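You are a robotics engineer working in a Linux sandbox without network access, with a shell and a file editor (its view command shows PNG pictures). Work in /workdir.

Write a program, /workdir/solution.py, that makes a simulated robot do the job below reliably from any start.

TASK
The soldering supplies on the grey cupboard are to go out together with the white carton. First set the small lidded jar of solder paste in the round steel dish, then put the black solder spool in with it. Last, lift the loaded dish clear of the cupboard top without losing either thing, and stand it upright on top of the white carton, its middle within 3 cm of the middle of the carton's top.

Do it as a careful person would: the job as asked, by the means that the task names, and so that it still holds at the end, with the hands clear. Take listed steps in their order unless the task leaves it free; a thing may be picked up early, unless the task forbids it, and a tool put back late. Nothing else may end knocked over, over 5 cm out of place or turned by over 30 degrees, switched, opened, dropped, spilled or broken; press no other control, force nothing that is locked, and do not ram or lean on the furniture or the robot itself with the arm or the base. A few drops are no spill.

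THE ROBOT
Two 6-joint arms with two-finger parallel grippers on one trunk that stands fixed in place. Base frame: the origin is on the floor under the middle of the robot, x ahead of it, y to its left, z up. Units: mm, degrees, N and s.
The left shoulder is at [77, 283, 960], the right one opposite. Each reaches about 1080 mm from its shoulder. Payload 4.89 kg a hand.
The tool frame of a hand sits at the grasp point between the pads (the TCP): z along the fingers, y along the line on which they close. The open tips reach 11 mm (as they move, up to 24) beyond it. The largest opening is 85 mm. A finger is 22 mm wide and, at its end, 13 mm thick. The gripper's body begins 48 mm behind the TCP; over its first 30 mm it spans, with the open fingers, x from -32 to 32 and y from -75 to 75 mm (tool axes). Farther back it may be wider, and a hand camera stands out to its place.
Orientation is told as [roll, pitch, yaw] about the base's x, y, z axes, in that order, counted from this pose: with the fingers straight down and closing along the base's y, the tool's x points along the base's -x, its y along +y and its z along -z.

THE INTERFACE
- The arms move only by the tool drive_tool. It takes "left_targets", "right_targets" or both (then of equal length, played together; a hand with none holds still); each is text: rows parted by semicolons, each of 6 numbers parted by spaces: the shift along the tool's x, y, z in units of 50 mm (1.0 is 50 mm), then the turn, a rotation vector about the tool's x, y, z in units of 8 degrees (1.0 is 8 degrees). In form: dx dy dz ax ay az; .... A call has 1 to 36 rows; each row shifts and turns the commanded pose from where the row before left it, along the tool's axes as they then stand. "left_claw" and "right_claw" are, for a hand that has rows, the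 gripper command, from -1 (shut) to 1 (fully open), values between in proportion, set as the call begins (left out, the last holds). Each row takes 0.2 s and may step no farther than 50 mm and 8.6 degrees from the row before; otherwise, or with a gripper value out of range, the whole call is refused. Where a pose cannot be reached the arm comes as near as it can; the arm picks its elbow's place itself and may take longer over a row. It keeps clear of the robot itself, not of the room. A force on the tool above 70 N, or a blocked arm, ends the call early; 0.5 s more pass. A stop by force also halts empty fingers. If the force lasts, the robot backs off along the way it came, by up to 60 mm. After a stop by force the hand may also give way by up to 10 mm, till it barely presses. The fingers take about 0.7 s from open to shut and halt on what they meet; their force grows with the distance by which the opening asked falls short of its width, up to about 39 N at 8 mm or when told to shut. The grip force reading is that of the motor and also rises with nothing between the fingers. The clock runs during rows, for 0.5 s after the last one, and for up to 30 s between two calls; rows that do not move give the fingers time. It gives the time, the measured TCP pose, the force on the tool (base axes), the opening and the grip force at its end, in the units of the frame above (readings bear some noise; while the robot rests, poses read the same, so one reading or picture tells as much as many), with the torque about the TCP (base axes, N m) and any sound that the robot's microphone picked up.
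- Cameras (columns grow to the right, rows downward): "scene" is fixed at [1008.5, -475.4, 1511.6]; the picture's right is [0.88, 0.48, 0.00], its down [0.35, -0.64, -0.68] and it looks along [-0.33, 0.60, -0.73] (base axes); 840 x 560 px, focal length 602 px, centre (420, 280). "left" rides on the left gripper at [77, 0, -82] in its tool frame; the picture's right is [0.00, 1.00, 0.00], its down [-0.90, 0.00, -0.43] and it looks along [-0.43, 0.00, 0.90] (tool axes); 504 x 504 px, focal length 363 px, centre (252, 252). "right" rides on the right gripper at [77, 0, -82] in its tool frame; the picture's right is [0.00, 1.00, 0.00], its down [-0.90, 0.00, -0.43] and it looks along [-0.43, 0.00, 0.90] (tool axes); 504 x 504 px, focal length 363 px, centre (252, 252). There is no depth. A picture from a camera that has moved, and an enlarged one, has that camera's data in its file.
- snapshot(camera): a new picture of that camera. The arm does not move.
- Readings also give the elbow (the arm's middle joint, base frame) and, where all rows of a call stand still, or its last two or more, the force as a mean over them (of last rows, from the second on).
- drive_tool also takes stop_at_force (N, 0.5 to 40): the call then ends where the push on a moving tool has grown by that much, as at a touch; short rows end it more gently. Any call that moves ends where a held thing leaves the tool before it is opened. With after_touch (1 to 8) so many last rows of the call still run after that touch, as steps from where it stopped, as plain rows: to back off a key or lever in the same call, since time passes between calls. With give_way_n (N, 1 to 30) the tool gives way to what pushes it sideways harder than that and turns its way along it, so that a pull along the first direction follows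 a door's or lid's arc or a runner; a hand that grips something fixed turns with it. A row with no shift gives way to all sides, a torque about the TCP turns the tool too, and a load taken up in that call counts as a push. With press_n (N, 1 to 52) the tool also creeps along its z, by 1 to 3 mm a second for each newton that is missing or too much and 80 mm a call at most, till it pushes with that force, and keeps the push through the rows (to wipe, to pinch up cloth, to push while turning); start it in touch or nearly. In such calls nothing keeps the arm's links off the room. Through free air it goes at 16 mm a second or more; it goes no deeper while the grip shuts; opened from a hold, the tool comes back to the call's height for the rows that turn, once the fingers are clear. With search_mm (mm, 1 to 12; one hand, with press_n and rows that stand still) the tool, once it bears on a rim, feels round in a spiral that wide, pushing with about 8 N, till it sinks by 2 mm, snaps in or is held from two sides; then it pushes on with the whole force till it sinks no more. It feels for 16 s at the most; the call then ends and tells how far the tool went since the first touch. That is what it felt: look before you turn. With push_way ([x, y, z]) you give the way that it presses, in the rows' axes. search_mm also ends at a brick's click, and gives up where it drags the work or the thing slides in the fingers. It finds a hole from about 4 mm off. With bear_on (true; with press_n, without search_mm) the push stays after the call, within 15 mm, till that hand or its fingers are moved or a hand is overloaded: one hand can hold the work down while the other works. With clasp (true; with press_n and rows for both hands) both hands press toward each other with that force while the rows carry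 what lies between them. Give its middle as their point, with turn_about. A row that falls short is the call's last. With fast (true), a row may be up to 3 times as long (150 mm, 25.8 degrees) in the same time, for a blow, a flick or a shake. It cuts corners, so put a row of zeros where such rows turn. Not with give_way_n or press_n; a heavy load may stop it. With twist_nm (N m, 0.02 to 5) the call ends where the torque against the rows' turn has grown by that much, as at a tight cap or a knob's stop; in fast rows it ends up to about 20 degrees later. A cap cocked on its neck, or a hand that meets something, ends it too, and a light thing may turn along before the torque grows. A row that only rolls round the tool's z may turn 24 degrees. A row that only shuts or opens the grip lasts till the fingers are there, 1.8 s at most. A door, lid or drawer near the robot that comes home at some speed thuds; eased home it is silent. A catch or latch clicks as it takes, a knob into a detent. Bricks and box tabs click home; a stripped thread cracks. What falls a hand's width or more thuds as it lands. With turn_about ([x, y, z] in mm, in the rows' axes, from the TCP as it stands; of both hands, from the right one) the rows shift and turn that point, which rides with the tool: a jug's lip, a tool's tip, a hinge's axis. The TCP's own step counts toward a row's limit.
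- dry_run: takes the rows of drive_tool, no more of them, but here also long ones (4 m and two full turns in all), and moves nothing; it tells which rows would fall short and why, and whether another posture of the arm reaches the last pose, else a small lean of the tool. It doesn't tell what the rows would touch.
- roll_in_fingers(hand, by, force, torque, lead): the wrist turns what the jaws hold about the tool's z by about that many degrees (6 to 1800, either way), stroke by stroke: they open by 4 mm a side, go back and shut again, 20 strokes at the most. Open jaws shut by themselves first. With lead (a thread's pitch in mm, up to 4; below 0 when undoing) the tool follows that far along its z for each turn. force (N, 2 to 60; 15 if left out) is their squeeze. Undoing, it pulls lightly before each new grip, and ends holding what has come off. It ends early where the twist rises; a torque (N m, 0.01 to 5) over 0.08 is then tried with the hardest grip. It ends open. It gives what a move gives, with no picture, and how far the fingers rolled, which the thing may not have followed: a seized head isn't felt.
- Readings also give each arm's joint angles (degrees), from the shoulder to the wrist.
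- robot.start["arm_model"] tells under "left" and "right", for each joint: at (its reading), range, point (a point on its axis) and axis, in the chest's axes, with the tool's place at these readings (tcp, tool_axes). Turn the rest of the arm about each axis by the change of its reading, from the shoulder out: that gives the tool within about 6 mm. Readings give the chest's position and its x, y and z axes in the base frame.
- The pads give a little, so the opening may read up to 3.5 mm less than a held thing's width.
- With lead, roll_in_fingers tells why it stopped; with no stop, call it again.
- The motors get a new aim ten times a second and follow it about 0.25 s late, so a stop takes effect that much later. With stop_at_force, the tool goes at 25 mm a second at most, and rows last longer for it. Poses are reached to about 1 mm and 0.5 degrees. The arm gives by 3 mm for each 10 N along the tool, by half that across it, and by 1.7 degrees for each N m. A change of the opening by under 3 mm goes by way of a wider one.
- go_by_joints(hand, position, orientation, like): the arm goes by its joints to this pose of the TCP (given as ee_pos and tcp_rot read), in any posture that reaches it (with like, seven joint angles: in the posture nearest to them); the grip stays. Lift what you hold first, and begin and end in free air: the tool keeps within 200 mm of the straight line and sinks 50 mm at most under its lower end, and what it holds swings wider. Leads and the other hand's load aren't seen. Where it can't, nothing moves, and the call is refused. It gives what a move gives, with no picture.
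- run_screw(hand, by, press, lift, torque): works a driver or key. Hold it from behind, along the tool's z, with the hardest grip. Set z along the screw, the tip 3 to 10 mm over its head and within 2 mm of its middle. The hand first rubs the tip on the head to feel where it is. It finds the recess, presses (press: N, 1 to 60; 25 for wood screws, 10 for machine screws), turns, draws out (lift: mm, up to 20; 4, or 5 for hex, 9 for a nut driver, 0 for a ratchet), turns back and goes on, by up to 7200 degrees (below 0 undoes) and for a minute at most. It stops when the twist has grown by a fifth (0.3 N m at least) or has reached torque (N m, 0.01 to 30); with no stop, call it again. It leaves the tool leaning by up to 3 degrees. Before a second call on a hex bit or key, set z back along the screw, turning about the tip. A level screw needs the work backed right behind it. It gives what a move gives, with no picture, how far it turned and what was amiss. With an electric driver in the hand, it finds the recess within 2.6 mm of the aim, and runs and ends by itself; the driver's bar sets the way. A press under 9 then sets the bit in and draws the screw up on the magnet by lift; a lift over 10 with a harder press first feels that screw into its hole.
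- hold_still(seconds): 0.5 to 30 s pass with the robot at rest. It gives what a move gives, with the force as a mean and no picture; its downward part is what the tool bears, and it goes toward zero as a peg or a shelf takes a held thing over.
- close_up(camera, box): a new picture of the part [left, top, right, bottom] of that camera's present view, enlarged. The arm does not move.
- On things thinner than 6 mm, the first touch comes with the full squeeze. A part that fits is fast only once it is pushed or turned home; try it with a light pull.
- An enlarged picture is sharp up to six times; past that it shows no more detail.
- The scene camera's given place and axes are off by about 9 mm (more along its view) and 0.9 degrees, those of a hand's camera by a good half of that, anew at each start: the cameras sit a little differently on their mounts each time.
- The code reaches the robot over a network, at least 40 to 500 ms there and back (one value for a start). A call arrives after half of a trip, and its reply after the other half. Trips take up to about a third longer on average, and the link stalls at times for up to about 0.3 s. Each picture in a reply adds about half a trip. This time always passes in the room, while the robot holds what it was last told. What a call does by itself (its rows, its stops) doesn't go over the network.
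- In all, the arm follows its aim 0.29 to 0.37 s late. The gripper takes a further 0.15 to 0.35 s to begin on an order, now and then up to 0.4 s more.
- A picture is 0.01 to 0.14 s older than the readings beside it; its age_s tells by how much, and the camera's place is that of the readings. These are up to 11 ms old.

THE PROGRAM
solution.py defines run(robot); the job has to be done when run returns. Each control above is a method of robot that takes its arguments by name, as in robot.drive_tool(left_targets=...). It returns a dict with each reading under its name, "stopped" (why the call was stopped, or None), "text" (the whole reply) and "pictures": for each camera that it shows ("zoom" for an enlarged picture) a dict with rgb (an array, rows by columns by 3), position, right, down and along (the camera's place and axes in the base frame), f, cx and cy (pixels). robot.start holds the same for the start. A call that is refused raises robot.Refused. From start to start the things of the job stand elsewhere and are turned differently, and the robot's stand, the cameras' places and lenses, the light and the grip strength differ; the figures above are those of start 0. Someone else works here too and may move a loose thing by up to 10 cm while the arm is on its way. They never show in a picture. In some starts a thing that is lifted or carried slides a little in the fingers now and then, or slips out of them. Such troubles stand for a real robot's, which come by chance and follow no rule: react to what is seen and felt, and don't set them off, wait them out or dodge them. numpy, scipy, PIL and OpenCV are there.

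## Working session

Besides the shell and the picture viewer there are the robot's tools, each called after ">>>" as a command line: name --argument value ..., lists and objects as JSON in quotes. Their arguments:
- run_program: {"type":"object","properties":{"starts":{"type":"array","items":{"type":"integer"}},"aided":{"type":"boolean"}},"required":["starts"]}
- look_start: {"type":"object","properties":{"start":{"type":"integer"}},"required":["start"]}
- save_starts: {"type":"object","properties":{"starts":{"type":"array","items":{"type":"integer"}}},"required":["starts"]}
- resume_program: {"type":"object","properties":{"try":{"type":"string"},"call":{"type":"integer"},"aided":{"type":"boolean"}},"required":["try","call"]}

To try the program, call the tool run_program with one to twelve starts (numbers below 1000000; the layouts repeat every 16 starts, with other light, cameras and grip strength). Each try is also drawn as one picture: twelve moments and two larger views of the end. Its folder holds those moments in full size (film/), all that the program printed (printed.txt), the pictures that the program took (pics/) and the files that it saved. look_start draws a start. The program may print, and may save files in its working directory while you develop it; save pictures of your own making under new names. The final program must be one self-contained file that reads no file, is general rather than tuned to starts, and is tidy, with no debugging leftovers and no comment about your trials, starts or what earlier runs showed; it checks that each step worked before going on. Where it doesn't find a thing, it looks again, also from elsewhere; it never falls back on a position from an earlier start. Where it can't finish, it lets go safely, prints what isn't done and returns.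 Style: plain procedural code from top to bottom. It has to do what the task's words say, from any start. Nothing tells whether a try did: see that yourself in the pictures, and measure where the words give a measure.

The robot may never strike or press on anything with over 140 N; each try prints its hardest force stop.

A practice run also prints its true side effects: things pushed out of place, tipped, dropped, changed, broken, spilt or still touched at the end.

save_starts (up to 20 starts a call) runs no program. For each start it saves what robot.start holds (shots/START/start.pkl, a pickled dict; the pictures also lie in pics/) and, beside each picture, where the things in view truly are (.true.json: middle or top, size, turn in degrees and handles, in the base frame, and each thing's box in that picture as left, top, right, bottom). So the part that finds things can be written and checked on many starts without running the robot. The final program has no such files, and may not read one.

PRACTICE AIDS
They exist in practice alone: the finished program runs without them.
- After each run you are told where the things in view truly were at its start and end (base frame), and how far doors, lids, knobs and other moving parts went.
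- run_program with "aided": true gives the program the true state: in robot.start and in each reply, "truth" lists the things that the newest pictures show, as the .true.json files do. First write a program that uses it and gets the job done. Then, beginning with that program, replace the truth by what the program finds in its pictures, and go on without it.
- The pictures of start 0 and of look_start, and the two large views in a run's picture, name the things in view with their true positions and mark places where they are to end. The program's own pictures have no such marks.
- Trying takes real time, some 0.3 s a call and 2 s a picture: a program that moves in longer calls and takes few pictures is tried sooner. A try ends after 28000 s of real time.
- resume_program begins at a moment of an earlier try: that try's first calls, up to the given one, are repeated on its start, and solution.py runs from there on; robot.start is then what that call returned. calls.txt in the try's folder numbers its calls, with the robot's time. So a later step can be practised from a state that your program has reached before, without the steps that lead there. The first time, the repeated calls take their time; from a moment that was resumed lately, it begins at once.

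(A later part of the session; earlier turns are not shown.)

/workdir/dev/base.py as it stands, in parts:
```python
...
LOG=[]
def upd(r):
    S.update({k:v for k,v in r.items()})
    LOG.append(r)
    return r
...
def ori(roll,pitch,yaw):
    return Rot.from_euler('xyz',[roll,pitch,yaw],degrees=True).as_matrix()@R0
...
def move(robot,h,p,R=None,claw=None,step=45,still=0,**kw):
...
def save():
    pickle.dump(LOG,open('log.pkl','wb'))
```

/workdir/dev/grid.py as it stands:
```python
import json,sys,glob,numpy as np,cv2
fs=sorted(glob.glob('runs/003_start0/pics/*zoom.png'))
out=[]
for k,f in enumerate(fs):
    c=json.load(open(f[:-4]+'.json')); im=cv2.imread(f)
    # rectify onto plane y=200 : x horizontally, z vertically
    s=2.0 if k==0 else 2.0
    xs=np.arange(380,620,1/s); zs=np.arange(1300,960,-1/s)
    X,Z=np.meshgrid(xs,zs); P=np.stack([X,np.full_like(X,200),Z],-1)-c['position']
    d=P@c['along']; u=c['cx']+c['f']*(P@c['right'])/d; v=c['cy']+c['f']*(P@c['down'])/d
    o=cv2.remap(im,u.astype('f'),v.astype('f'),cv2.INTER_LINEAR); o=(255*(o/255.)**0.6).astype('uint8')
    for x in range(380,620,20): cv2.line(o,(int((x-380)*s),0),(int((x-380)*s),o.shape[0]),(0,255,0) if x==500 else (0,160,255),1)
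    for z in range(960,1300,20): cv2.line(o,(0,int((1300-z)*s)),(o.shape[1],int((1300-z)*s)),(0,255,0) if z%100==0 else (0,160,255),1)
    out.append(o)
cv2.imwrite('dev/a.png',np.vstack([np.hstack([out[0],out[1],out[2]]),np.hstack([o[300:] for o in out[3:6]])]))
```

>>> run_program --starts '[16]' --aided true

```text
start 16: the program ran to its end; ended at 31 s after 26 calls; force stops 0; side effects: none; picture: runs/004_start16/film.png
truly, at the start (base frame, mm): solder paste jar middle [920.0, 150.0, 814.0], turned -90.0 degrees; steel dish middle [834.0, 44.0, 818.0], turned 55.0 degrees; solder spool middle [844.0, 171.0, 815.0], turned -29.0 degrees; sealed carton of phone screens middle [830.0, -140.0, 830.0], turned -90.0 degrees; blue keypad phone middle [830.0, -310.0, 806.0], turned -90.0 degrees; new battery middle [850.0, 350.0, 802.0], turned -84.0 degrees; flat battery middle [850.0, 260.0, 802.0], turned -94.0 degrees
truly, at the end (base frame, mm): solder paste jar middle [920.0, 150.0, 814.0], turned -90.0 degrees; steel dish middle [834.0, 44.0, 818.0], turned 55.0 degrees; solder spool middle [844.0, 171.0, 815.0], turned -29.0 degrees; sealed carton of phone screens middle [830.0, -140.0, 830.0], turned -90.0 degrees; flat battery middle [850.0, 260.0, 802.0], turned -94.0 degrees; new battery middle [850.0, 350.0, 802.0], turned -84.0 degrees
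 2.7 [500.1, 201.2, 999.5] [0.0, 0.0, 0.0] F [0.2, 0.6, -0.9] M [0.02, -0.05, 0.01] open 85.0 0.1 None
 6.9 [533.9, -143.7, 1089.4] [90.1, 0.0, 25.8] F [-0.4, 0.8, -0.3] M [0.01, 0.01, 0.02] open 85.2 0.1 None
 10.6 [499.4, 199.6, 999.4] [0.1, 0.0, 89.9] F [0.0, 0.6, -0.7] M [-0.03, 0.0, 0.03] open 85.0 0.1 None
 11.6 [499.4, 199.6, 999.4] [0.1, 0.0, 89.7] F [-0.2, -0.3, 0.3] M [-0.01, -0.01, -0.05] open 85.0 0.0 None
 13.2 [499.4, 199.6, 999.4] [0.1, 0.0, 89.7] F [-0.1, 0.2, -1.0] M [0.03, -0.03, -0.04] open 53.3 0.0 None
 14.9 [499.4, 199.6, 999.4] [0.1, 0.0, 89.7] F [0.2, -0.4, 0.4] M [-0.04, -0.02, 0.03] open 40.2 0.0 None
 16.6 [499.4, 199.6, 999.5] [0.1, 0.0, 89.7] F [-0.5, -0.1, -0.2] M [-0.01, -0.02, -0.03] open 21.2 0.1 None
 18.4 [499.4, 199.6, 999.5] [0.1, 0.0, 89.7] F [0.9, 0.9, -0.3] M [-0.01, 0.05, 0.04] open 0.0 20.8 None
 19.9 [449.1, 119.1, 1002.4] [0.2, 4.1, 90.0] F [-1.3, -1.1, 0.0] M [0.0, 0.0, 0.0] open 0.0 21.0 None
 21.3 [500.7, 199.4, 999.3] [0.1, 0.3, 89.9] F [-0.7, 0.0, 0.6] M [-0.02, -0.01, 0.0] open 0.0 20.2 None
 22.7 [451.0, 118.0, 1003.3] [0.1, 4.0, 90.0] F [-0.7, -1.3, 0.5] M [0.02, 0.02, 0.0] open 0.0 20.4 None
 24.1 [498.3, 197.0, 998.9] [0.3, 0.6, 90.1] F [0.3, -0.2, -0.4] M [-0.01, -0.01, -0.01] open 0.0 20.7 None
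 25.2 [446.6, 117.0, 1000.3] [0.1, 4.0, 90.0] F [-0.4, -0.3, 0.1] M [0.02, 0.01, 0.0] open 0.0 20.6 None
 26.6 [500.0, 198.7, 997.9] [0.2, 0.4, 90.0] F [-0.3, -0.3, 0.2] M [-0.02, 0.0, -0.01] open 0.0 20.7 None
 27.8 [450.1, 120.6, 1002.9] [0.1, 3.9, 90.1] F [0.1, -0.1, -0.4] M [0.0, -0.02, 0.03] open 0.0 20.3 None
 29.4 [500.9, 200.1, 1000.4] [0.3, 0.5, 90.1] F [0.7, 0.2, 0.2] M [0.02, -0.02, -0.03] open 0.0 21.2 None
 31.1 [500.4, 199.7, 1000.8] [0.2, 0.4, 90.1] F [-0.5, 0.5, -0.7] M [-0.01, 0.02, 0.01] open 0.0 21.0 None
```

```bash
cd /workdir; sed -i 's/003_start0/004_start16/; s/np.arange(1300,960/np.arange(1130,950/; s/^cv2.imwrite.*/cv2.imwrite("dev\/a.png",np.vstack([np.hstack(out[:3]),np.hstack(out[3:6])]))/; s/range(960,1300,20)/range(960,1130,20)/; s/(1300-z)/(1130-z)/g' dev/grid.py; python3 dev/grid.py
```

```text
(no output)
```

View /workdir/dev/a.png

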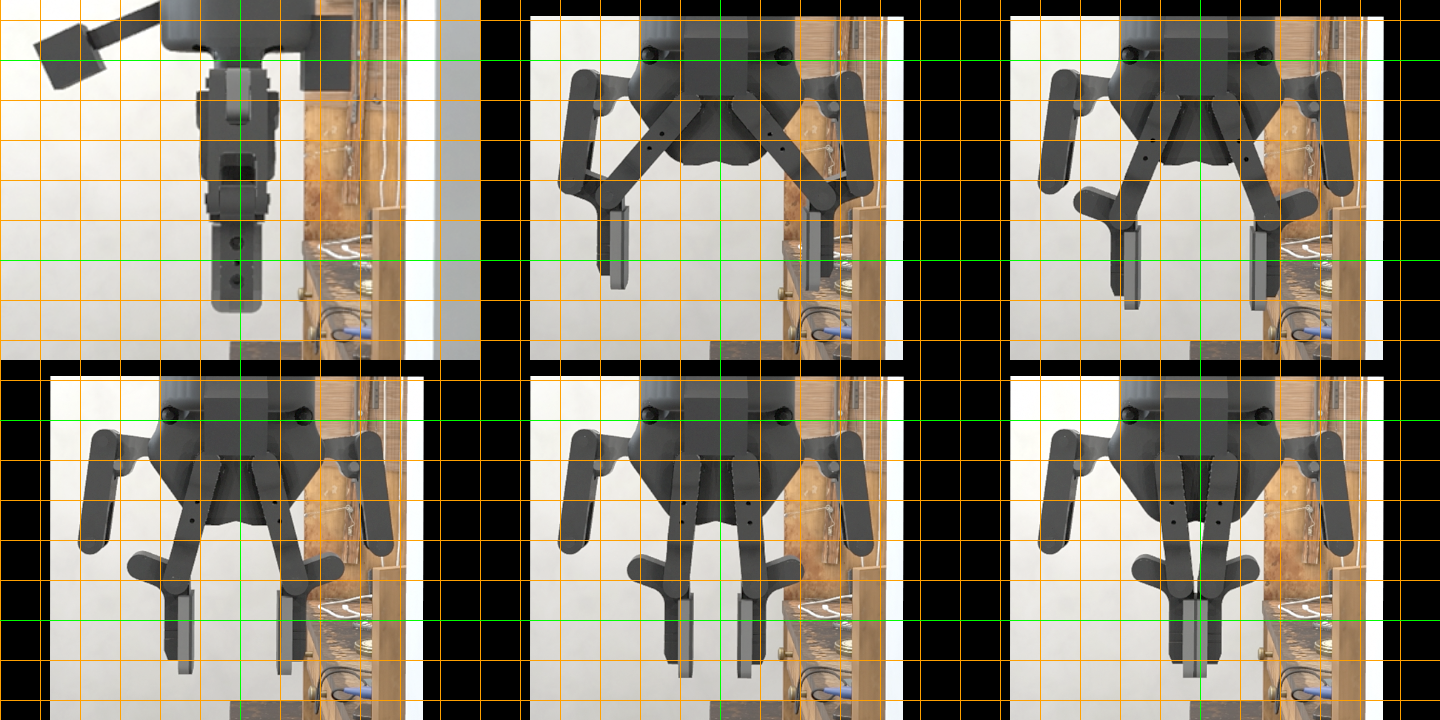

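```bash
cd /workdir; cat > dev/e3.py <<'EOF'
def run(robot):
    upd(robot.start)
    T={t['name']:np.array(t['centre']) for t in robot.start['truth']}
    j=T['solder paste jar']; o=np.array([j[0]-920,j[1]-150,0])
    def view(h,p,e,claw,zoom=None):
        move(robot,h,np.array(p)+o,ori(*e),claw=claw,still=3)
        st=dict(S)
        r=robot.snapshot(camera=h); r.update(hand=h,opening=st[h+'_opening'],pos=st[h+'_ee_pos'],rot=st[h+'_tcp_rot']); LOG.append(r)
        if zoom:
            r=robot.close_up(camera=h,box=zoom); r.update(hand=h,opening=st[h+'_opening'],pos=st[h+'_ee_pos'],rot=st[h+'_tcp_rot']); LOG.append(r)
    view('left',[680,150,1050],[0,-10,0],1)
    view('left',[760,100,980],[0,-15,30],0.5)
    view('left',[800,180,960],[-20,-10,-30],0,[102,200,402,500])
    view('left',[830,100,940],[10,10,0],-0.5,[102,200,402,500])
    view('left',[800,100,930],[0,-25,10],-0.8)
    view('left',[800,60,930],[20,0,-60],1)
    view('left',[800,120,930],[0,0,70],0.25)
    move(robot,'left',np.array([600,250,1100])+o*[0.6,0,0],ori(0,0,0))
    view('right',[720,-100,1050],[0,-10,0],1)
    view('right',[780,-60,990],[0,-15,30],0.5)
    view('right',[800,0,980],[-15,-10,-20],0)
    view('right',[820,-40,970],[15,10,0],-0.5)
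    view('right',[800,0,950],[10,-20,60],-0.8)
    save()
EOF
cat dev/base.py dev/e3.py > solution.py
```

```text
(no output)
```

>>> run_program --starts '[0,3,21,9]' --aided true

```text
start 0: the program ran to its end; ended at 37 s after 27 calls; force stops 0; side effects: none; picture: runs/005_start0/film.png
truly, at the start (base frame, mm): solder paste jar middle [920.0, 150.0, 814.0], turned -90.0 degrees; steel dish middle [834.0, 44.0, 818.0], turned 55.0 degrees; solder spool middle [844.0, 171.0, 815.0], turned -29.0 degrees; sealed carton of phone screens middle [830.0, -140.0, 830.0], turned -90.0 degrees; blue keypad phone middle [830.0, -310.0, 806.0], turned -90.0 degrees; new battery middle [850.0, 350.0, 802.0], turned -84.0 degrees; flat battery middle [850.0, 260.0, 802.0], turned -94.0 degrees; wiping cloth middle [994.0, -273.0, 803.0]; lid middle [920.0, 150.0, 825.0], turned -90.0 degrees
truly, at the end (base frame, mm): solder paste jar middle [920.0, 150.0, 814.0], turned -90.0 degrees; steel dish middle [834.0, 44.0, 818.0], turned 55.0 degrees; solder spool middle [844.0, 171.0, 815.0], turned -29.0 degrees; sealed carton of phone screens middle [830.0, -140.0, 830.0], turned -90.0 degrees; lid middle [920.0, 150.0, 825.0], turned -90.0 degrees; battery charger middle [990.0, -60.0, 813.0], turned -90.0 degrees; shields drawer middle [1069.0, 76.0, 974.0], slid to -0.0 (shut 0.0, open 113.0); sockets drawer middle [1069.0, 76.0, 922.0], slid to -0.0 (shut 0.0, open 113.0); buzzers drawer middle [1069.0, 76.0, 1026.0], slid to 0.0 (shut 0.0, open 113.0); picks drawer middle [1069.0, 76.0, 870.0], slid to 0.0 (shut 0.0, open 113.0); flat battery middle [850.0, 260.0, 802.0], turned -94.0 degrees; odds drawer middle [1069.0,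 76.0, 818.0], slid to -0.0 (shut 0.0, open 113.0); flex strips drawer middle [1069.0, 165.0, 974.0], slid to 0.0 (shut 0.0, open 113.0); antennas drawer middle [1069.0, 165.0, 922.0], slid to -0.0 (shut 0.0, open 113.0); speakers drawer middle [1069.0, 165.0, 1026.0], slid to -0.0 (shut 0.0, open 113.0); lenses drawer middle [1069.0, 165.0, 870.0], slid to -0.0 (shut 0.0, open 113.0)
truly, parts that move: speakers drawer slides from 0 (shut) to 113 (open) mm: -0 at the start, -0 to -0 on the way, -0 at the end; buzzers drawer slides from 0 (shut) to 113 (open) mm: 0 at the start, 0 to 0 on the way, 0 at the end; flex strips drawer slides from 0 (shut) to 113 (open) mm: 0 at the start, 0 to 0 on the way, 0 at the end; shields drawer slides from 0 (shut) to 113 (open) mm: -0 at the start, -0 to -0 on the way, -0 at the end; sim trays drawer slides from 0 (shut) to 113 (open) mm: 0 at the start, 0 to 0 on the way, 0 at the end; antennas drawer slides from 0 (shut) to 113 (open) mm: -0 at the start, -0 to -0 on the way, -0 at the end; ports drawer slides from 0 (shut) to 113 (open) mm: 0 at the start, 0 to 0 on the way, 0 at the end; sockets drawer slides from 0 (shut) to 113 (open) mm: -0 at the start, -0 to -0 on the way, -0 at the end
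STOP stopped in row 10 (left hand): the arm was blocked (forearm on something outside); the commanded pose is now the measured one

start 3: the program ran to its end; ended at 36 s after 27 calls; force stops 0; side effects: none; picture: runs/005_start3/film.png
truly, at the start (base frame, mm): solder paste jar middle [920.0, 150.0, 814.0], turned -90.0 degrees; steel dish middle [805.0, 62.0, 818.0], turned 11.0 degrees; solder spool middle [962.0, 214.0, 815.0], turned 57.0 degrees; sealed carton of phone screens middle [830.0, -140.0, 830.0], turned -90.0 degrees; blue keypad phone middle [830.0, -310.0, 806.0], turned -90.0 degrees; wiping cloth middle [994.0, -273.0, 803.0]
truly, at the end (base frame, mm): solder paste jar middle [920.0, 150.0, 814.0], turned -90.0 degrees; steel dish middle [805.0, 62.0, 818.0], turned 11.0 degrees; solder spool middle [962.0, 214.0, 815.0], turned 57.0 degrees; sealed carton of phone screens middle [830.0, -140.0, 830.0], turned -90.0 degrees; lid middle [920.0, 150.0, 825.0], turned -90.0 degrees; battery charger middle [990.0, -60.0, 813.0], turned -90.0 degrees; shields drawer middle [1069.0, 76.0, 974.0], slid to -0.0 (shut 0.0, open 113.0); sockets drawer middle [1069.0, 76.0, 922.0], slid to -0.0 (shut 0.0, open 113.0); buzzers drawer middle [1069.0, 76.0, 1026.0], slid to 0.0 (shut 0.0, open 113.0); picks drawer middle [1069.0, 76.0, 870.0], slid to 0.0 (shut 0.0, open 113.0); flat battery middle [850.0, 260.0, 802.0], turned -94.0 degrees; odds drawer middle [1069.0, 76.0, 818.0], slid to -0.0 (shut 0.0, open 113.0); flex strips drawer middle [1069.0, 165.0, 974.0], slid to 0.0 (shut 0.0, open 113.0); antennas drawer middle [1069.0, 165.0, 922.0], slid to -0.0 (shut 0.0, open 113.0); speakers drawer middle [1069.0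, 165.0, 1026.0], slid to -0.0 (shut 0.0, open 113.0); lenses drawer middle [1069.0, 165.0, 870.0], slid to -0.0 (shut 0.0, open 113.0)
truly, parts that move: speakers drawer slides from 0 (shut) to 113 (open) mm: -0 at the start, -0 to -0 on the way, -0 at the end; flex strips drawer slides from 0 (shut) to 113 (open) mm: 0 at the start, 0 to 0 on the way, 0 at the end; buzzers drawer slides from 0 (shut) to 113 (open) mm: 0 at the start, 0 to 0 on the way, 0 at the end; shields drawer slides from 0 (shut) to 113 (open) mm: -0 at the start, -0 to -0 on the way, -0 at the end; sim trays drawer slides from 0 (shut) to 113 (open) mm: 0 at the start, 0 to 0 on the way, 0 at the end; ports drawer slides from 0 (shut) to 113 (open) mm: 0 at the start, 0 to 0 on the way, 0 at the end; sockets drawer slides from 0 (shut) to 113 (open) mm: -0 at the start, -0 to -0 on the way, -0 at the end; antennas drawer slides from 0 (shut) to 113 (open) mm: -0 at the start, -0 to -0 on the way, -0 at the end
STOP stopped in row 10 (left hand): the arm was blocked (forearm on something outside); the commanded pose is now the measured one

start 21: the program ran to its end; ended at 51 s after 27 calls; force stops 0; side effects: none; picture: runs/005_start21/film.png
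truly, at the start (base frame, mm): solder paste jar middle [920.0, 200.0, 814.0], turned -90.0 degrees; steel dish middle [807.0, 98.0, 818.0], turned 92.0 degrees; solder spool middle [851.0, 212.0, 815.0], turned 144.0 degrees; sealed carton of phone screens middle [822.0, -97.0, 830.0], turned -82.0 degrees; blue keypad phone middle [830.0, -260.0, 806.0], turned -90.0 degrees
truly, at the end (base frame, mm): solder paste jar middle [920.0, 200.0, 814.0], turned -90.0 degrees; steel dish middle [807.0, 98.0, 818.0], turned 92.0 degrees; solder spool middle [851.0, 212.0, 815.0], turned 144.0 degrees; sealed carton of phone screens middle [822.0, -97.0, 830.0], turned -82.0 degrees; lid middle [920.0, 200.0, 825.0], turned -90.0 degrees; battery charger middle [990.0, -10.0, 813.0], turned -90.0 degrees; shields drawer middle [1069.0, 126.0, 974.0], slid to -0.0 (shut 0.0, open 113.0); sockets drawer middle [1069.0, 126.0, 922.0], slid to -0.0 (shut 0.0, open 113.0); buzzers drawer middle [1069.0, 126.0, 1026.0], slid to 0.0 (shut 0.0, open 113.0); picks drawer middle [1069.0, 126.0, 870.0], slid to 0.0 (shut 0.0, open 113.0); flat battery middle [850.0, 310.0, 802.0], turned -94.0 degrees; odds drawer middle [1069.0, 126.0, 818.0], slid to -0.0 (shut 0.0, open 113.0); flex strips drawer middle [1069.0, 215.0, 974.0], slid to 0.0 (shut 0.0, open 113.0); antennas drawer middle [1069.0, 215.0, 922.0], slid to -0.0 (shut 0.0, open 113.0); speakers drawer middle [1069.0, 215.0, 1026.0], slid to -0.0 (shut 0.0, open 113.0); lenses drawer middle [1069.0, 215.0, 870.0], slid to -0.0 (shut 0.0, open 113.0)
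truly, parts that move: speakers drawer slides from 0 (shut) to 113 (open) mm: -0 at the start, -0 to -0 on the way, -0 at the end; flex strips drawer slides from 0 (shut) to 113 (open) mm: 0 at the start, 0 to 0 on the way, 0 at the end; buzzers drawer slides from 0 (shut) to 113 (open) mm: 0 at the start, 0 to 0 on the way, 0 at the end; shields drawer slides from 0 (shut) to 113 (open) mm: -0 at the start, -0 to -0 on the way, -0 at the end; antennas drawer slides from 0 (shut) to 113 (open) mm: -0 at the start, -0 to -0 on the way, -0 at the end; sockets drawer slides from 0 (shut) to 113 (open) mm: -0 at the start, -0 to -0 on the way, -0 at the end; lenses drawer slides from 0 (shut) to 113 (open) mm: -0 at the start, -0 to -0 on the way, -0 at the end; picks drawer slides from 0 (shut) to 113 (open) mm: 0 at the start, 0 to 0 on the way, 0 at the end
STOP stopped in row 11 (left hand): the arm was blocked; the commanded pose is now the measured one

start 9: the program ran to its end; ended at 43 s after 27 calls; force stops 0; side effects: none; picture: runs/005_start9/film.png
truly, at the start (base frame, mm): solder paste jar middle [920.0, 150.0, 814.0], turned -90.0 degrees; steel dish middle [836.0, 36.0, 818.0], turned 10.0 degrees; solder spool middle [773.0, 382.0, 815.0], turned -93.0 degrees; sealed carton of phone screens middle [830.0, -140.0, 830.0], turned -90.0 degrees; new battery middle [850.0, 350.0, 802.0], turned -84.0 degrees; flat battery middle [850.0, 260.0, 802.0], turned -94.0 degrees; blue keypad phone middle [830.0, -310.0, 806.0], turned -90.0 degrees
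truly, at the end (base frame, mm): solder paste jar middle [920.0, 150.0, 814.0], turned -90.0 degrees; steel dish middle [836.0, 36.0, 818.0], turned 10.0 degrees; solder spool middle [773.0, 382.0, 815.0], turned -93.0 degrees; sealed carton of phone screens middle [830.0, -140.0, 830.0], turned -90.0 degrees; lid middle [920.0, 150.0, 825.0], turned -90.0 degrees; battery charger middle [990.0, -60.0, 813.0], turned -90.0 degrees; shields drawer middle [1069.0, 77.0, 974.0], slid to -0.0 (shut 0.0, open 113.0); sockets drawer middle [1069.0, 77.0, 922.0], slid to -0.0 (shut 0.0, open 113.0); buzzers drawer middle [1069.0, 77.0, 1026.0], slid to 0.0 (shut 0.0, open 113.0); picks drawer middle [1069.0, 77.0, 870.0], slid to 0.0 (shut 0.0, open 113.0); flat battery middle [850.0, 260.0, 802.0], turned -94.0 degrees; odds drawer middle [1069.0, 77.0, 818.0], slid to -0.0 (shut 0.0, open 113.0); flex strips drawer middle [1069.0, 166.0, 974.0], slid to 0.0 (shut 0.0, open 113.0); antennas drawer middle [1069.0, 166.0, 922.0], slid to -0.0 (shut 0.0, open 113.0); speakers drawer middle [1069.0, 166.0, 1026.0], slid to -0.0 (shut 0.0, open 113.0); lenses drawer middle [1069.0, 166.0, 870.0], slid to -0.0 (shut 0.0, open 113.0)
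truly, parts that move: speakers drawer slides from 0 (shut) to 113 (open) mm: -0 at the start, -0 to -0 on the way, -0 at the end; buzzers drawer slides from 0 (shut) to 113 (open) mm: 0 at the start, 0 to 0 on the way, 0 at the end; flex strips drawer slides from 0 (shut) to 113 (open) mm: 0 at the start, 0 to 0 on the way, 0 at the end; shields drawer slides from 0 (shut) to 113 (open) mm: -0 at the start, -0 to -0 on the way, -0 at the end; sim trays drawer slides from 0 (shut) to 113 (open) mm: 0 at the start, 0 to 0 on the way, 0 at the end; antennas drawer slides from 0 (shut) to 113 (open) mm: -0 at the start, -0 to -0 on the way, -0 at the end; ports drawer slides from 0 (shut) to 113 (open) mm: 0 at the start, 0 to 0 on the way, 0 at the end; sockets drawer slides from 0 (shut) to 113 (open) mm: -0 at the start, -0 to -0 on the way, -0 at the end
STOP stopped in row 10 (left hand): the arm was blocked (forearm on something outside); the commanded pose is now the measured one
```

```bash
cd /workdir; python3 - <<'EOF'
import pickle
for s in [0,3,21,9]:
    L=pickle.load(open(f'runs/005_start{s}/log.pkl','rb'))
    for i,r in enumerate(L):
        if 'left_ee_pos' in r and i<17: 
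            if r['stopped'] or s==0: print(s,i,r['time'],r['left_ee_pos'],r['left_tcp_rot'],r['left_joint angles'],r['left_elbow'],r['stopped'] and 'STOP')
EOF
```

```text
0 0 0.0 [585.1, 350.3, 1050.8] [0.0, 0.0, 0.0] [-7.1, 4.2, 0.0, 99.2, 103.4, 90.0, -7.1] [88.9, 416.1, 1385.9] None
0 1 2.4 [679.2, 147.5, 1049.9] [-0.2, -10.0, 0.2] [13.1, 19.7, 0.0, 83.4, 112.9, 92.1, 13.1] [198.9, 378.3, 1361.2] None
0 3 4.7 [762.5, 101.0, 980.9] [0.1, -15.0, 29.8] [17.9, 35.9, 0.0, 69.9, 116.0, 101.1, 46.7] [297.8, 337.5, 1305.6] None
0 5 7.3 [791.8, 167.4, 963.2] [-16.9, -9.4, -21.8] [3.1, 37.1, 0.0, 69.7, 110.1, 70.9, -19.6] [315.9, 400.6, 1299.9] STOP
0 8 9.9 [830.2, 102.2, 938.2] [10.1, 9.8, 0.1] [15.3, 68.1, 0.0, 10.8, 66.8, 97.2, 15.2] [439.8, 304.0, 1117.1] None
0 11 12.5 [800.6, 99.5, 930.9] [0.1, -25.0, 10.0] [17.2, 39.3, 0.0, 77.5, 139.3, 101.2, 24.9] [314.7, 336.2, 1290.1] None
0 13 15.8 [799.4, 59.6, 929.7] [19.9, 0.1, -60.1] [21.1, 44.8, 0.0, 64.0, 121.6, 105.4, -40.7] [338.3, 304.5, 1262.6] None
0 15 20.7 [800.0, 120.3, 930.1] [-0.1, -0.2, 70.0] [12.4, 45.6, 0.0, 57.0, 102.7, 90.2, 82.5] [356.2, 346.9, 1258.1] None
3 5 7.5 [793.0, 167.0, 963.4] [-16.9, -9.3, -22.0] [3.1, 37.3, 0.0, 69.3, 109.7, 71.0, -19.8] [315.5, 398.8, 1298.2] STOP
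21 5 10.0 [794.7, 221.8, 960.8] [-19.0, -9.7, -27.5] [-1.8, 37.2, 0.0, 69.2, 105.1, 68.8, -31.2] [316.8, 421.5, 1300.6] STOP
9 5 8.4 [794.3, 167.8, 963.4] [-16.8, -9.3, -21.2] [3.1, 37.3, 0.0, 69.3, 110.1, 71.2, -18.9] [319.9, 400.6, 1296.6] STOP
```

View /workdir/runs/005_start21/film.png

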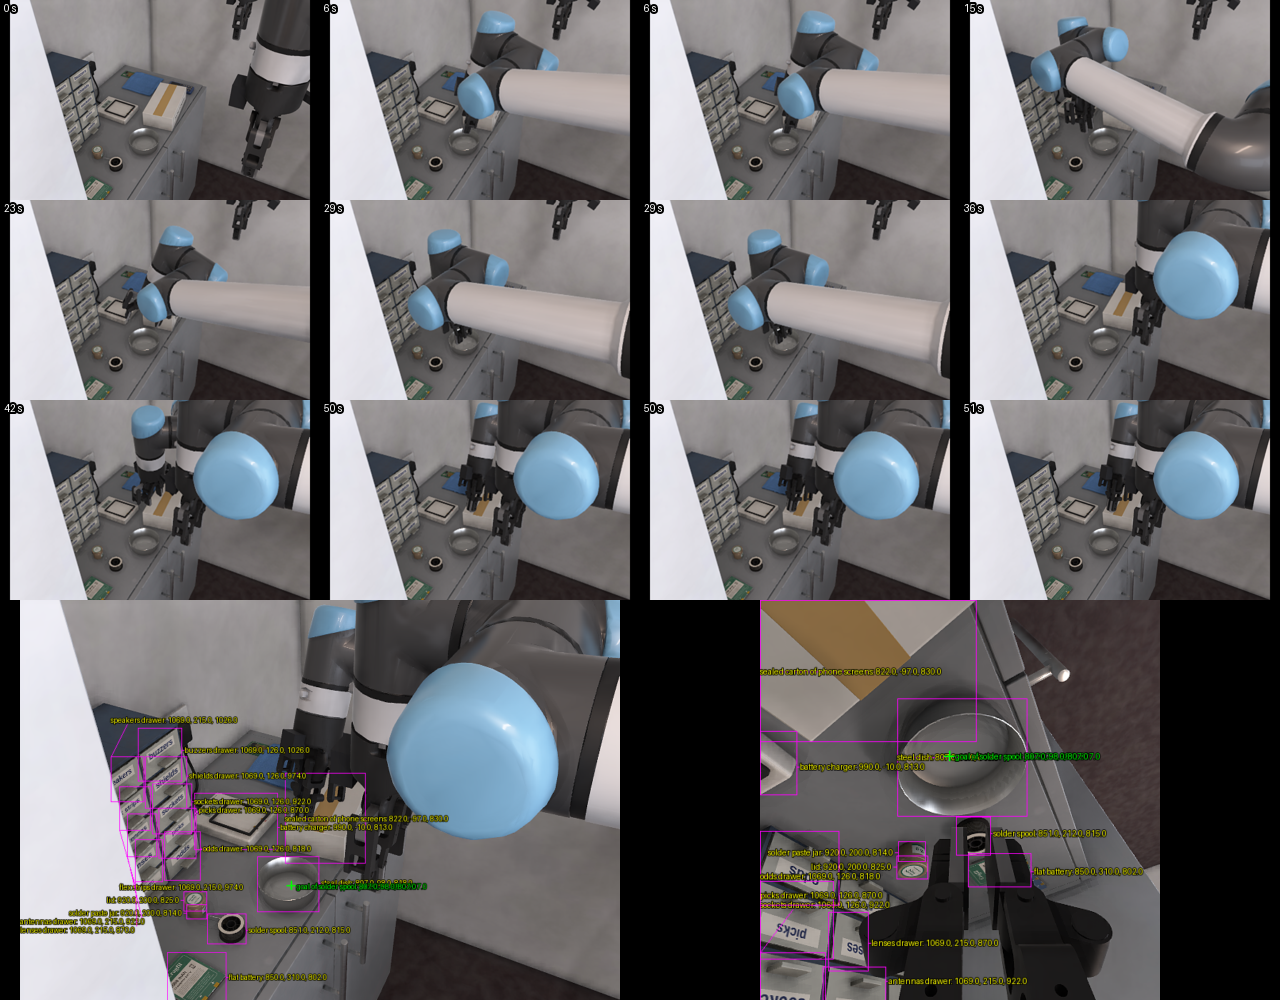

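```bash
cd /workdir; cat > dev/ba.py <<'EOF'
import pickle,numpy as np,cv2,sys,itertools
from scipy.optimize import least_squares
from scipy.spatial.transform import Rotation as Rot
CT=np.array([[0,1,0],[-.9028,0,-.4301],[-.4301,0,.9028]]).T
def views(run,hand,zoom=False):
    L=pickle.load(open(run+'/log.pkl','rb')); out=[]
    for r in L[1:]:
        if r.get('hand')==hand:
            for k,p in r['pictures'].items():
                if k=='zoom' and not zoom: continue
                p=dict(p); p.update(opening=r['opening'],pos=np.array(r['pos']),rot=r['rot'],kind=k); out.append(p)
    return out
def cam(p,m):
    C=np.array([p['right'],p['down'],p['along']]).T
    u,_,vt=np.linalg.svd(C); C=u@vt
    return p['position']+C@m[:3], C@Rot.from_rotvec(np.radians(m[3:6])).as_matrix()
def rays(p,m,uv):
    o,C=cam(p,m); fs=1+(m[6] if len(m)>6 else 0); dc=m[7:9] if len(m)>7 else (0,0)
    d=np.c_[(uv[:,0]-p['cx']-dc[0])/p['f']/fs,(uv[:,1]-p['cy']-dc[1])/p['f']/fs,np.ones(len(uv))]@C.T
    return o,d/np.linalg.norm(d,axis=1)[:,None]
def proj(p,m,P):
    o,C=cam(p,m); q=(P-o)@C
    return np.stack([p['cx']+p['f']*q[...,0]/q[...,2]-.5,p['cy']+p['f']*q[...,1]/q[...,2]-.5],-1)
def calib(V,npar=6,verbose=True):
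    sift=cv2.SIFT_create(contrastThreshold=0.02,enable_precise_upscale=True); F=[]
    for p in V:
        g=cv2.cvtColor(p['rgb'],cv2.COLOR_RGB2GRAY); k,d=sift.detectAndCompute(g,None)
        F.append((np.array([a.pt for a in k])+.5,d))
    M=[]
    for i,j in itertools.combinations(range(len(V)),2):
        mm=[a for a,b in cv2.BFMatcher().knnMatch(F[i][1],F[j][1],k=2) if a.distance<.7*b.distance]
        if mm: M.append((i,j,F[i][0][[a.queryIdx for a in mm]],F[j][0][[a.trainIdx for a in mm]]))
    def res(m,pts=False):
        R=[];P=[]
        for i,j,a,b in M:
            o1,d1=rays(V[i],m,a);o2,d2=rays(V[j],m,b); n=np.cross(d1,d2); nn=np.linalg.norm(n,axis=1)+1e-9
            t1=np.einsum('ij,ij->i',np.cross(o2-o1,d2),n)/nn**2; t2=np.einsum('ij,ij->i',np.cross(o2-o1,d1),n)/nn**2
            R.append(n@(o2-o1)/nn/np.hypot(t1,t2)*363); P.append(np.c_[(o1+d1*t1[:,None]+o2+d2*t2[:,None])/2,t1,t2,nn])
        return (np.concatenate(R),np.concatenate(P)) if pts else np.concatenate(R)
    m=np.zeros(npar)
    for sc in [5,1,.3]: s=least_squares(res,m,loss='cauchy',f_scale=sc,x_scale=[1,1,1,.1,.1,.1,.001,1,1][:npar]); m=s.x
    r,P=res(m,True); ok=(abs(r)<.6)&(P[:,3]>50)&(P[:,4]>50)
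    if verbose: print(np.round(m,3),len(r),ok.sum(),'med',np.median(abs(r[ok])).round(3),'sd',np.round(.25*np.sqrt(np.diag(np.linalg.inv(s.jac.T@s.jac))),2))
    return m,P[ok]
if __name__=='__main__':
    out={}
    for s in [0,3,21,9]:
        for h in ['left','right']:
            V=views(f'runs/005_start{s}',h); print(s,h,V[0]['f'])
            m,P=calib(V); calib(V,9); out[s,h]=m
            c=P[(P[:,2]>830)&(P[:,0]>970)&(P[:,1]>50)&(P[:,5]>.15)]; b=P[(P[:,2]<810)&(P[:,2]>790)&(P[:,1]>230)&(P[:,0]<900)&(P[:,5]>.15)]
            print('   cab x',np.median(c[:,0]).round(1),len(c),'batt z',np.median(b[:,2]).round(1) if len(b) else None)
    pickle.dump(out,open('dev/mounts.pkl','wb'))
EOF
python3 dev/ba.py
```

```text
Still running in the background as job /tmp/bash_jobs.1000/f0369140e41d (pid 1253).
```

```bash
cat /tmp/bash_jobs.1000/f0369140e41d/stdout /tmp/bash_jobs.1000/f0369140e41d/stderr; top -bn1 | head -12
```

```text
top - 09:57:54 up 26 min,  0 users,  load average: 1.10, 0.93, 0.53
Tasks: 74 total, 2 running, 72 sleep, 0 d-sleep, 0 stopped, 0 zombie
%Cpu(s): 50.0 us,  2.3 sy,  0.0 ni, 45.5 id,  2.3 wa,  0.0 hi,  0.0 si,  0.0 st 
MiB Mem :   3987.3 total,   3696.4 free,    345.7 used,    135.3 buff/cache     
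MiB Swap:      0.0 total,      0.0 free,      0.0 used.   3641.5 avail Mem 

  PID USER      PR  NI    VIRT    RES    SHR S  %CPU  %MEM     TIME+ COMMAND
 1256 agent     20   0  640804 147996  56832 R  98.2   3.6  10:06.05 python3.13
    1 root      10 -10   67376  12968   9992 S   0.0   0.3   0:06.39 process_a+
    2 root      20   0       0      0      0 S   0.0   0.0   0:00.00 kthreadd
    3 root      20   0       0      0      0 S   0.0   0.0   0:00.00 pool_work+
    4 root       0 -20       0      0      0 I   0.0   0.0   0:00.00 kworker/R+
```

```bash
kill -- -$(cat /tmp/bash_jobs.1000/f0369140e41d/pid); cd /workdir; python3 - <<'EOF'
s=open('dev/ba.py').read()
a=s.index("    for sc in [5,1,.3]"); b=s.index("    r,P=res(m,True)")
s=s[:a]+'''    xs=np.array([1,1,1,.1,.1,.1,.001,1,1][:npar])
    r,P=res(m,True); good=(P[:,3]>50)&(P[:,4]>50)&(P[:,3]<1500)&(abs(r)<25)&(P[:,5]>.05)
    for sc in [8,4,4,2,2,1,1,.5,.5,.3,.3,.3,.3]:
        r=res(m); J=np.array([(res(m+.01*e*xs)-r)/.01 for e in np.eye(npar)]).T
        w=good/(1+(r/sc)**2)**2; H=J.T@(J*w[:,None]); m=m-np.linalg.solve(H+1e-6*np.eye(npar),J.T@(w*r))*xs
'''+s[b:].replace("np.linalg.inv(s.jac.T@s.jac)))","np.linalg.inv(H)))*xs")
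open('dev/ba.py','w').write(s)
EOF
time timeout 300 python3 -u dev/ba.py
```

```text
0 left 362.6
[-1.896 -2.88  -4.371  0.065 -0.118 -0.505] 1139 381 med 0.156 sd [0.13 0.13 0.25 0.02 0.03 0.03]
[-2.385e+00 -2.984e+00 -5.334e+00  6.700e-02 -2.450e-01 -4.840e-01
  1.000e-03 -1.554e+00 -1.100e-01] 1139 382 med 0.149 sd [0.15 0.15 0.37 0.07 0.05 0.03 0.   0.38 0.4 ]
   cab x 997.1 74 batt z 804.4
0 right 362.6
[ 5.938 -1.977  1.344 -0.291  0.973  0.387] 307 87 med 0.121 sd [0.54 0.56 0.63 0.07 0.12 0.09]
[ -2.128  -3.265 -10.19   -0.081  -0.257   1.47    0.042 -10.789  -4.413] 307 86 med 0.227 sd [0.29 0.53 1.31 0.21 0.18 0.11 0.   1.05 1.32]
   cab x 997.8 12 batt z 801.7
3 left 362.6
[-0.398 -5.612  5.52  -0.262  0.15  -0.63 ] 928 324 med 0.165 sd [0.16 0.15 0.25 0.02 0.03 0.03]
[-0.108 -5.996  4.594 -0.354  0.118 -0.615  0.006  0.195  0.168] 928 328 med 0.17 sd [0.18 0.21 0.5  0.08 0.06 0.04 0.   0.49 0.48]
   cab x 997.3 43 batt z 805.2
3 right 362.6
[-0.951  1.964 -0.787  0.565 -0.494  0.013] 300 87 med 0.137 sd [0.45 0.48 0.58 0.07 0.12 0.1 ]
[ 2.665  4.306  4.714  0.822 -1.345  0.452 -0.027 -1.605  1.77 ] 300 84 med 0.159 sd [0.24 0.45 1.28 0.24 0.19 0.12 0.   1.1  1.22]
   cab x 997.6 7 batt z None
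21 left 362.6
[-0.999  3.069  6.189 -0.168 -0.334 -0.165] 528 186 med 0.211 sd [0.18 0.17 0.31 0.03 0.04 0.05]
[-9.610e-01  2.946e+00  4.716e+00 -3.120e-01 -6.270e-01 -1.870e-01
  3.000e-03 -2.065e+00  8.120e-01] 528 182 med 0.18 sd [0.22 0.23 0.49 0.09 0.09 0.05 0.   0.63 0.57]
   cab x 998.1 27 batt z 804.5
21 right 362.6
[-6.163  3.344 -2.619 -0.28  -0.2    0.198] 405 140 med 0.15 sd [0.13 0.28 0.38 0.04 0.06 0.06]
[-6.110e+00  3.069e+00 -3.470e+00 -4.760e-01 -3.980e-01  2.780e-01
  5.000e-03 -1.236e+00  9.390e-01] 405 138 med 0.148 sd [0.16 0.31 0.76 0.17 0.13 0.07 0.   0.64 0.96]
   cab x 998.5 18 batt z None
9 left 362.6
[ 1.409  1.969  4.541  0.417 -0.308  0.046] 914 340 med 0.166 sd [0.11 0.12 0.23 0.02 0.02 0.03]
[ 1.457e+00  1.914e+00  3.829e+00  3.390e-01 -4.140e-01  6.000e-02
  2.000e-03 -7.320e-01  4.560e-01] 914 341 med 0.173 sd [0.14 0.15 0.42 0.07 0.06 0.03 0.   0.39 0.47]
   cab x 997.3 39 batt z 805.2
9 right 362.6
[-1.613 -3.703  3.4    0.464 -0.583  0.203] 345 72 med 0.166 sd [0.2  0.45 0.57 0.06 0.08 0.08]
[-1.238 -4.914 -0.739 -0.151  0.179 -0.064  0.008  5.76   2.368] 345 77 med 0.208 sd [0.25 0.58 1.86 0.28 0.23 0.12 0.01 1.5  1.53]
   cab x 998.7 7 batt z None
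real	0m36.174s
user	0m41.405s
sys	0m1.757s
```

```bash
cd /workdir; python3 - <<'EOF'
import sys; sys.path.insert(0,'dev')
from ba import *
rows=[]
for s in [0,3,21]:
    V=views(f'runs/005_start{s}','left',True)
    ims=[V[0]['rgb'][252:],V[1]['rgb'][252:],V[3]['rgb'][126:378]]
    print([(v['kind'],v['opening']) for v in V])
    rows.append(np.hstack(ims))
im=np.vstack(rows); im=(255*(im/255.)**.7).astype('uint8')
cv2.imwrite('dev/a.png',im[...,::-1])
EOF
```

```text
[('left', 85.4), ('left', 64.4), ('left', 42.5), ('zoom', 42.5), ('left', 21.1), ('zoom', 21.1), ('left', 8.8), ('left', 85.2), ('left', 53.1)]
[('left', 85.3), ('left', 64.0), ('left', 42.6), ('zoom', 42.6), ('left', 21.1), ('zoom', 21.1), ('left', 8.6), ('left', 85.0), ('left', 53.1)]
[('left', 85.2), ('left', 64.7), ('left', 42.5), ('zoom', 42.5), ('left', 21.1), ('zoom', 21.1), ('left', 8.8), ('left', 85.1), ('left', 53.2)]
```

View /workdir/dev/a.png

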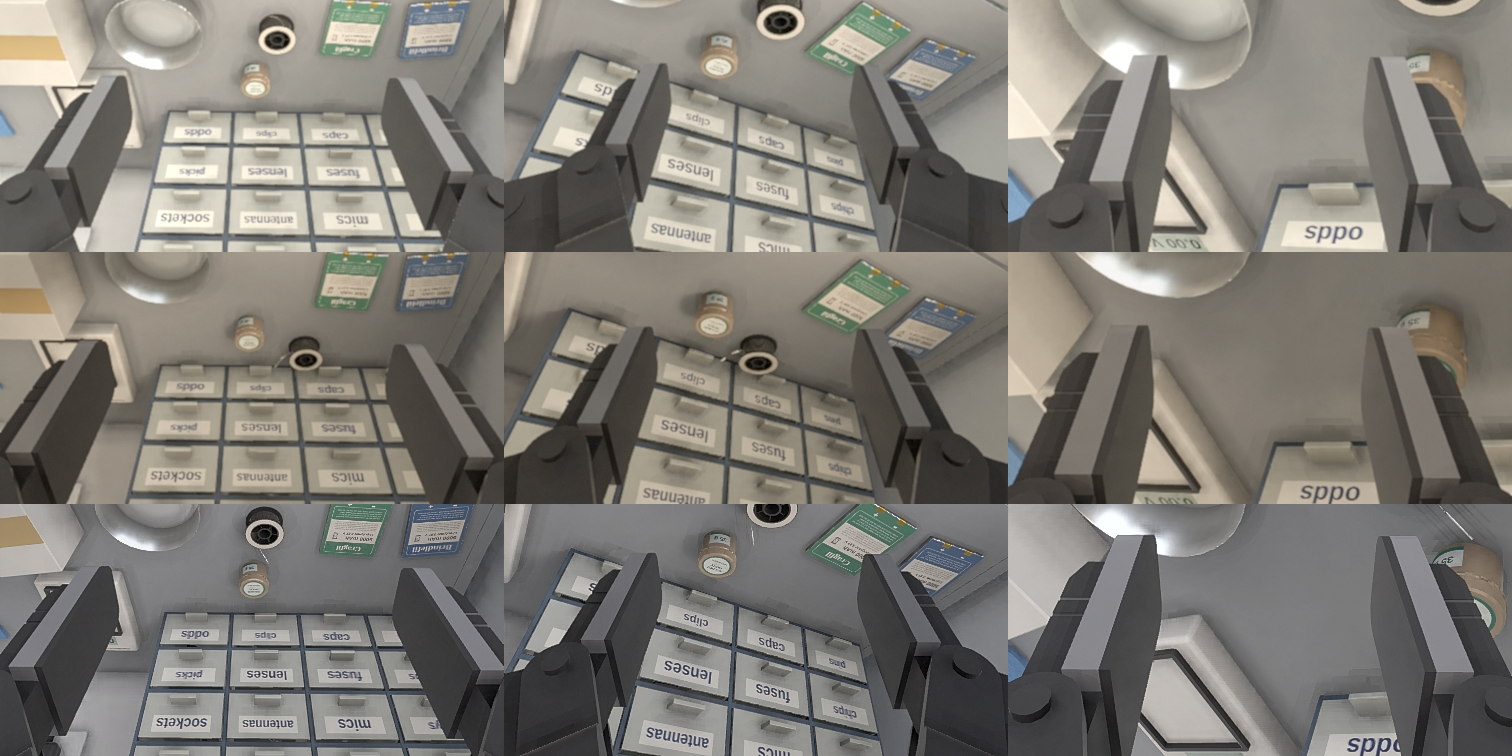

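```bash
cd /workdir; cat > dev/fing.py <<'EOF'
import sys; sys.path.insert(0,'dev')
from ba import *
from scipy.ndimage import map_coordinates, gaussian_filter1d
mounts=pickle.load(open('dev/mounts.pkl','rb'))
O=np.array([77,0,-82.])
def toolpic(p):
    q=dict(p); q.update(position=O,right=CT[:,0],down=CT[:,1],along=CT[:,2]); return q
def samp(g,uv): return map_coordinates(g,[uv[...,1],uv[...,0]],order=1,mode='nearest')
def tip(o): return 24-57.15+np.sqrt(57.15**2-(o/2-6)**2)
if __name__=='__main__':
  for s in [0,3,21,9]:
    V=views(f'runs/005_start{s}','left',True); m=mounts[s,'left']
    R0=np.diag([-1.,1,-1])
    p=V[0]; R=Rot.from_euler('xyz',p['rot'],degrees=True).as_matrix()@R0
    print(s,'nominal',np.round(np.mean([(Rot.from_euler('xyz',p['rot'],degrees=True).as_matrix()@R0).T@(p['position']-p['pos']) for p in V],0),2),np.round(np.mean([(Rot.from_euler('xyz',p['rot'],degrees=True).as_matrix()@R0).T@(p['along']) for p in V],0),4))
    for p in V:
        q=toolpic(p); g=cv2.cvtColor(p['rgb'],cv2.COLOR_RGB2GRAY).astype(float); o=p['opening']; out=[]
        for sd in [-1,1]:
            ss=np.arange(-3,11,.1)
            for zc in [-28,-12]:
                Z=tip(o)+zc+np.arange(-4,4,.5); P=np.stack(np.broadcast_arrays(11,sd*(o/2+ss[None]),Z[:,None]),-1)
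                d=gaussian_filter1d(samp(g,proj(q,m,P)).mean(0),2,order=1); out+=[ss[d[:70].argmax()],ss[70+d[70:].argmin()]]
            zz=np.arange(-43,5,.1); P=np.stack(np.broadcast_arrays(11,sd*(o/2+np.arange(2.5,5.5,.5))[:,None],tip(o)+zz[None]),-1)
            d=gaussian_filter1d(samp(g,proj(q,m,P)).mean(0),2,order=1); out+=[zz[d[:120].argmax()],zz[-100+abs(d[-100:]).argmax()],d[:120].max()]
        print('  ',o,np.round(out,1).tolist())
EOF
python3 dev/fing.py
python3 - <<'EOF'
import pickle,numpy as np,cv2
ims=[]
for i in range(16):
    d=pickle.load(open(f'shots/{i}/start.pkl','rb'))
    ims.append(np.hstack([d['pictures'][h]['rgb'][310:480,0:150] for h in ['left','right']]+[d['pictures']['left']['rgb'][310:480,354:]]))
cv2.imwrite('dev/a.png',cv2.resize(np.vstack([np.hstack(ims[4*k:4*k+4]) for k in range(4)])[...,::-1],None,fx=.8,fy=.8,interpolation=cv2.INTER_AREA))
EOF
```

```text
0 nominal [ 76.85  -0.13 -81.77] [-4.303e-01 -5.000e-04  9.027e-01]
   85.4 [1.5, 6.7, 1.5, 6.8, -37.1, -0.2, 7.9, 1.1, 6.3, 1.1, 6.3, -37.1, -3.0, 9.2]
   64.4 [1.6, 6.8, 1.5, 6.7, -37.2, -3.2, 4.5, 1.1, 6.3, 1.1, 6.3, -37.1, -0.9, 4.9]
   42.5 [1.5, 6.8, 1.5, 6.9, -37.1, -3.3, 5.9, 1.1, 6.4, 1.1, 6.3, -37.2, -3.0, 5.3]
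   42.5 [1.6, 6.7, 1.6, 6.8, -37.1, -3.1, 9.5, 1.2, 6.3, 1.2, 6.3, -37.1, -2.9, 10.3]
   21.1 [1.8, 7.0, 1.8, 7.0, -37.2, -3.1, 7.0, 1.4, 6.6, 1.3, 6.6, -37.2, -2.8, 8.9]
   21.1 [1.8, 7.0, 1.8, 7.0, -37.1, -3.0, 10.9, 1.4, 6.5, 1.4, 6.5, -37.1, -2.9, 13.3]
   8.8 [1.6, 6.8, 1.6, 6.9, -37.0, -3.2, 2.7, 1.2, 6.4, 1.2, 6.5, -37.1, -3.1, 5.3]
   85.2 [1.6, 6.8, 1.6, 6.8, -37.2, -2.9, 8.7, 1.2, 6.4, 1.2, 6.5, -37.2, 4.5, 7.3]
   53.1 [1.7, 6.9, 1.7, 7.0, -37.2, -2.7, 4.5, 1.3, 6.5, 1.3, 6.7, -37.2, -3.1, 5.9]
3 nominal [ 76.95   0.35 -81.87] [-0.4307  0.0013  0.9025]
   85.3 [1.7, 7.0, 1.7, 7.1, -37.1, -1.9, 6.2, 1.4, 6.6, 1.4, 6.6, -37.2, -2.7, 6.6]
   64.0 [1.9, 7.1, 1.9, 7.2, -37.2, -3.0, 5.2, 1.6, 6.8, 1.6, 6.8, -37.2, 2.6, 4.8]
   42.6 [1.5, 6.8, 1.5, 6.8, -37.0, -2.6, 4.7, 1.3, 6.5, 1.3, 6.5, -37.0, -2.8, 4.6]
   42.6 [1.6, 6.7, 1.6, 6.7, -37.0, -2.8, 7.4, 1.3, 6.4, 1.3, 6.4, -37.0, -2.5, 6.4]
   21.1 [1.8, 7.0, 1.8, 7.0, -37.0, -3.2, 5.5, 1.5, 6.7, 1.5, 6.7, -37.0, -2.7, 7.1]
   21.1 [1.8, 7.0, 1.8, 7.0, -37.0, -2.7, 6.3, 1.5, 6.7, 1.5, 6.7, -37.0, -2.8, 8.6]
   8.6 [1.7, 6.9, 1.7, 6.9, -37.0, -2.8, 2.5, 1.5, 6.7, 1.5, 6.7, -36.9, -2.9, 3.2]
   85.0 [1.9, 7.1, 1.9, 7.2, -37.2, -2.8, 4.3, 1.6, 6.8, 1.5, 6.8, -37.3, -2.9, 5.5]
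   53.1 [1.8, 7.0, 1.8, 7.0, -37.2, -3.0, 4.8, 1.5, 6.7, 1.5, 6.7, -37.2, -3.0, 5.8]
21 nominal [ 77.03  -0.22 -81.76] [-0.4298  0.0016  0.9029]
   85.2 [2.3, 7.4, 2.3, 7.4, -37.7, -3.3, 9.1, 1.3, 6.4, 1.3, 6.4, -37.8, 2.8, 8.0]
   64.7 [2.0, 7.1, 1.9, 7.1, -37.5, -3.4, 4.6, 1.0, 6.1, 1.0, 6.1, -37.6, -3.5, 4.9]
   42.5 [2.0, 7.1, 2.0, 7.1, -37.5, -3.3, 7.1, 1.1, 6.2, 1.1, 6.2, -37.6, -3.5, 9.0]
   42.5 [2.0, 7.1, 2.0, 7.1, -37.4, -3.5, 7.5, 1.1, 6.2, 1.2, 6.2, -37.6, -3.5, 8.6]
   21.1 [2.2, 7.3, 2.2, 7.3, -37.5, -3.3, 10.7, 1.3, 6.4, 1.3, 6.4, -37.6, -3.7, 11.0]
   21.1 [2.2, 7.3, 2.2, 7.2, -37.5, -3.3, 11.6, 1.3, 6.4, 1.3, 6.4, -37.6, -3.4, 13.7]
   8.8 [1.9, 7.0, 1.9, 7.0, -37.4, -3.4, 3.6, 1.2, 6.2, 1.2, 9.0, -37.6, -3.3, 7.8]
   85.1 [2.2, 7.3, 2.2, 7.3, -37.6, -3.9, 9.3, 1.2, 6.3, 1.2, 6.4, -37.8, -3.8, 9.3]
   53.2 [2.1, 7.1, 2.0, 7.2, -37.4, -3.8, 6.0, 1.2, 6.3, 1.2, 6.1, -37.6, -3.4, 6.3]
9 nominal [ 76.99   0.51 -81.88] [-0.431   0.0011  0.9024]
   85.3 [1.3, 6.6, 1.3, 6.8, -37.4, -3.7, 6.1, 1.3, 6.5, 1.3, 6.5, -37.6, -3.7, 7.4]
   64.1 [1.4, 6.7, 1.5, 6.8, -37.4, -3.6, 3.9, 1.5, 6.7, 1.5, 6.7, -37.6, -3.7, 4.3]
   42.5 [1.3, 6.5, 1.3, 6.9, -37.4, -2.0, 5.6, 1.4, 6.6, 1.3, 6.6, -37.5, -3.4, 4.7]
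   42.5 [1.3, 6.5, 1.3, 6.7, -37.3, -3.3, 7.9, 1.4, 6.5, 1.4, 6.5, -37.4, -3.5, 6.3]
   21.3 [1.4, 6.7, 1.4, 6.7, -37.4, -3.4, 7.4, 1.5, 6.7, 1.5, 6.7, -37.5, -3.5, 7.6]
   21.3 [1.5, 6.6, 1.5, 6.6, -37.3, -3.3, 10.5, 1.6, 6.7, 1.5, 6.7, -37.4, -3.4, 11.4]
   8.6 [1.5, 6.7, 1.4, 6.8, -37.3, -3.5, 2.5, 1.6, 6.8, 1.6, 7.1, -37.4, -1.8, 4.7]
   85.2 [1.3, 6.5, 1.3, 6.6, -37.4, -2.9, 6.6, 1.2, 6.4, 1.2, 6.6, -37.6, -1.3, 8.0]
   53.2 [1.3, 6.5, 1.3, 6.6, -37.4, -3.8, 3.3, 1.4, 6.6, 1.4, 6.8, -37.5, -3.8, 4.2]
```

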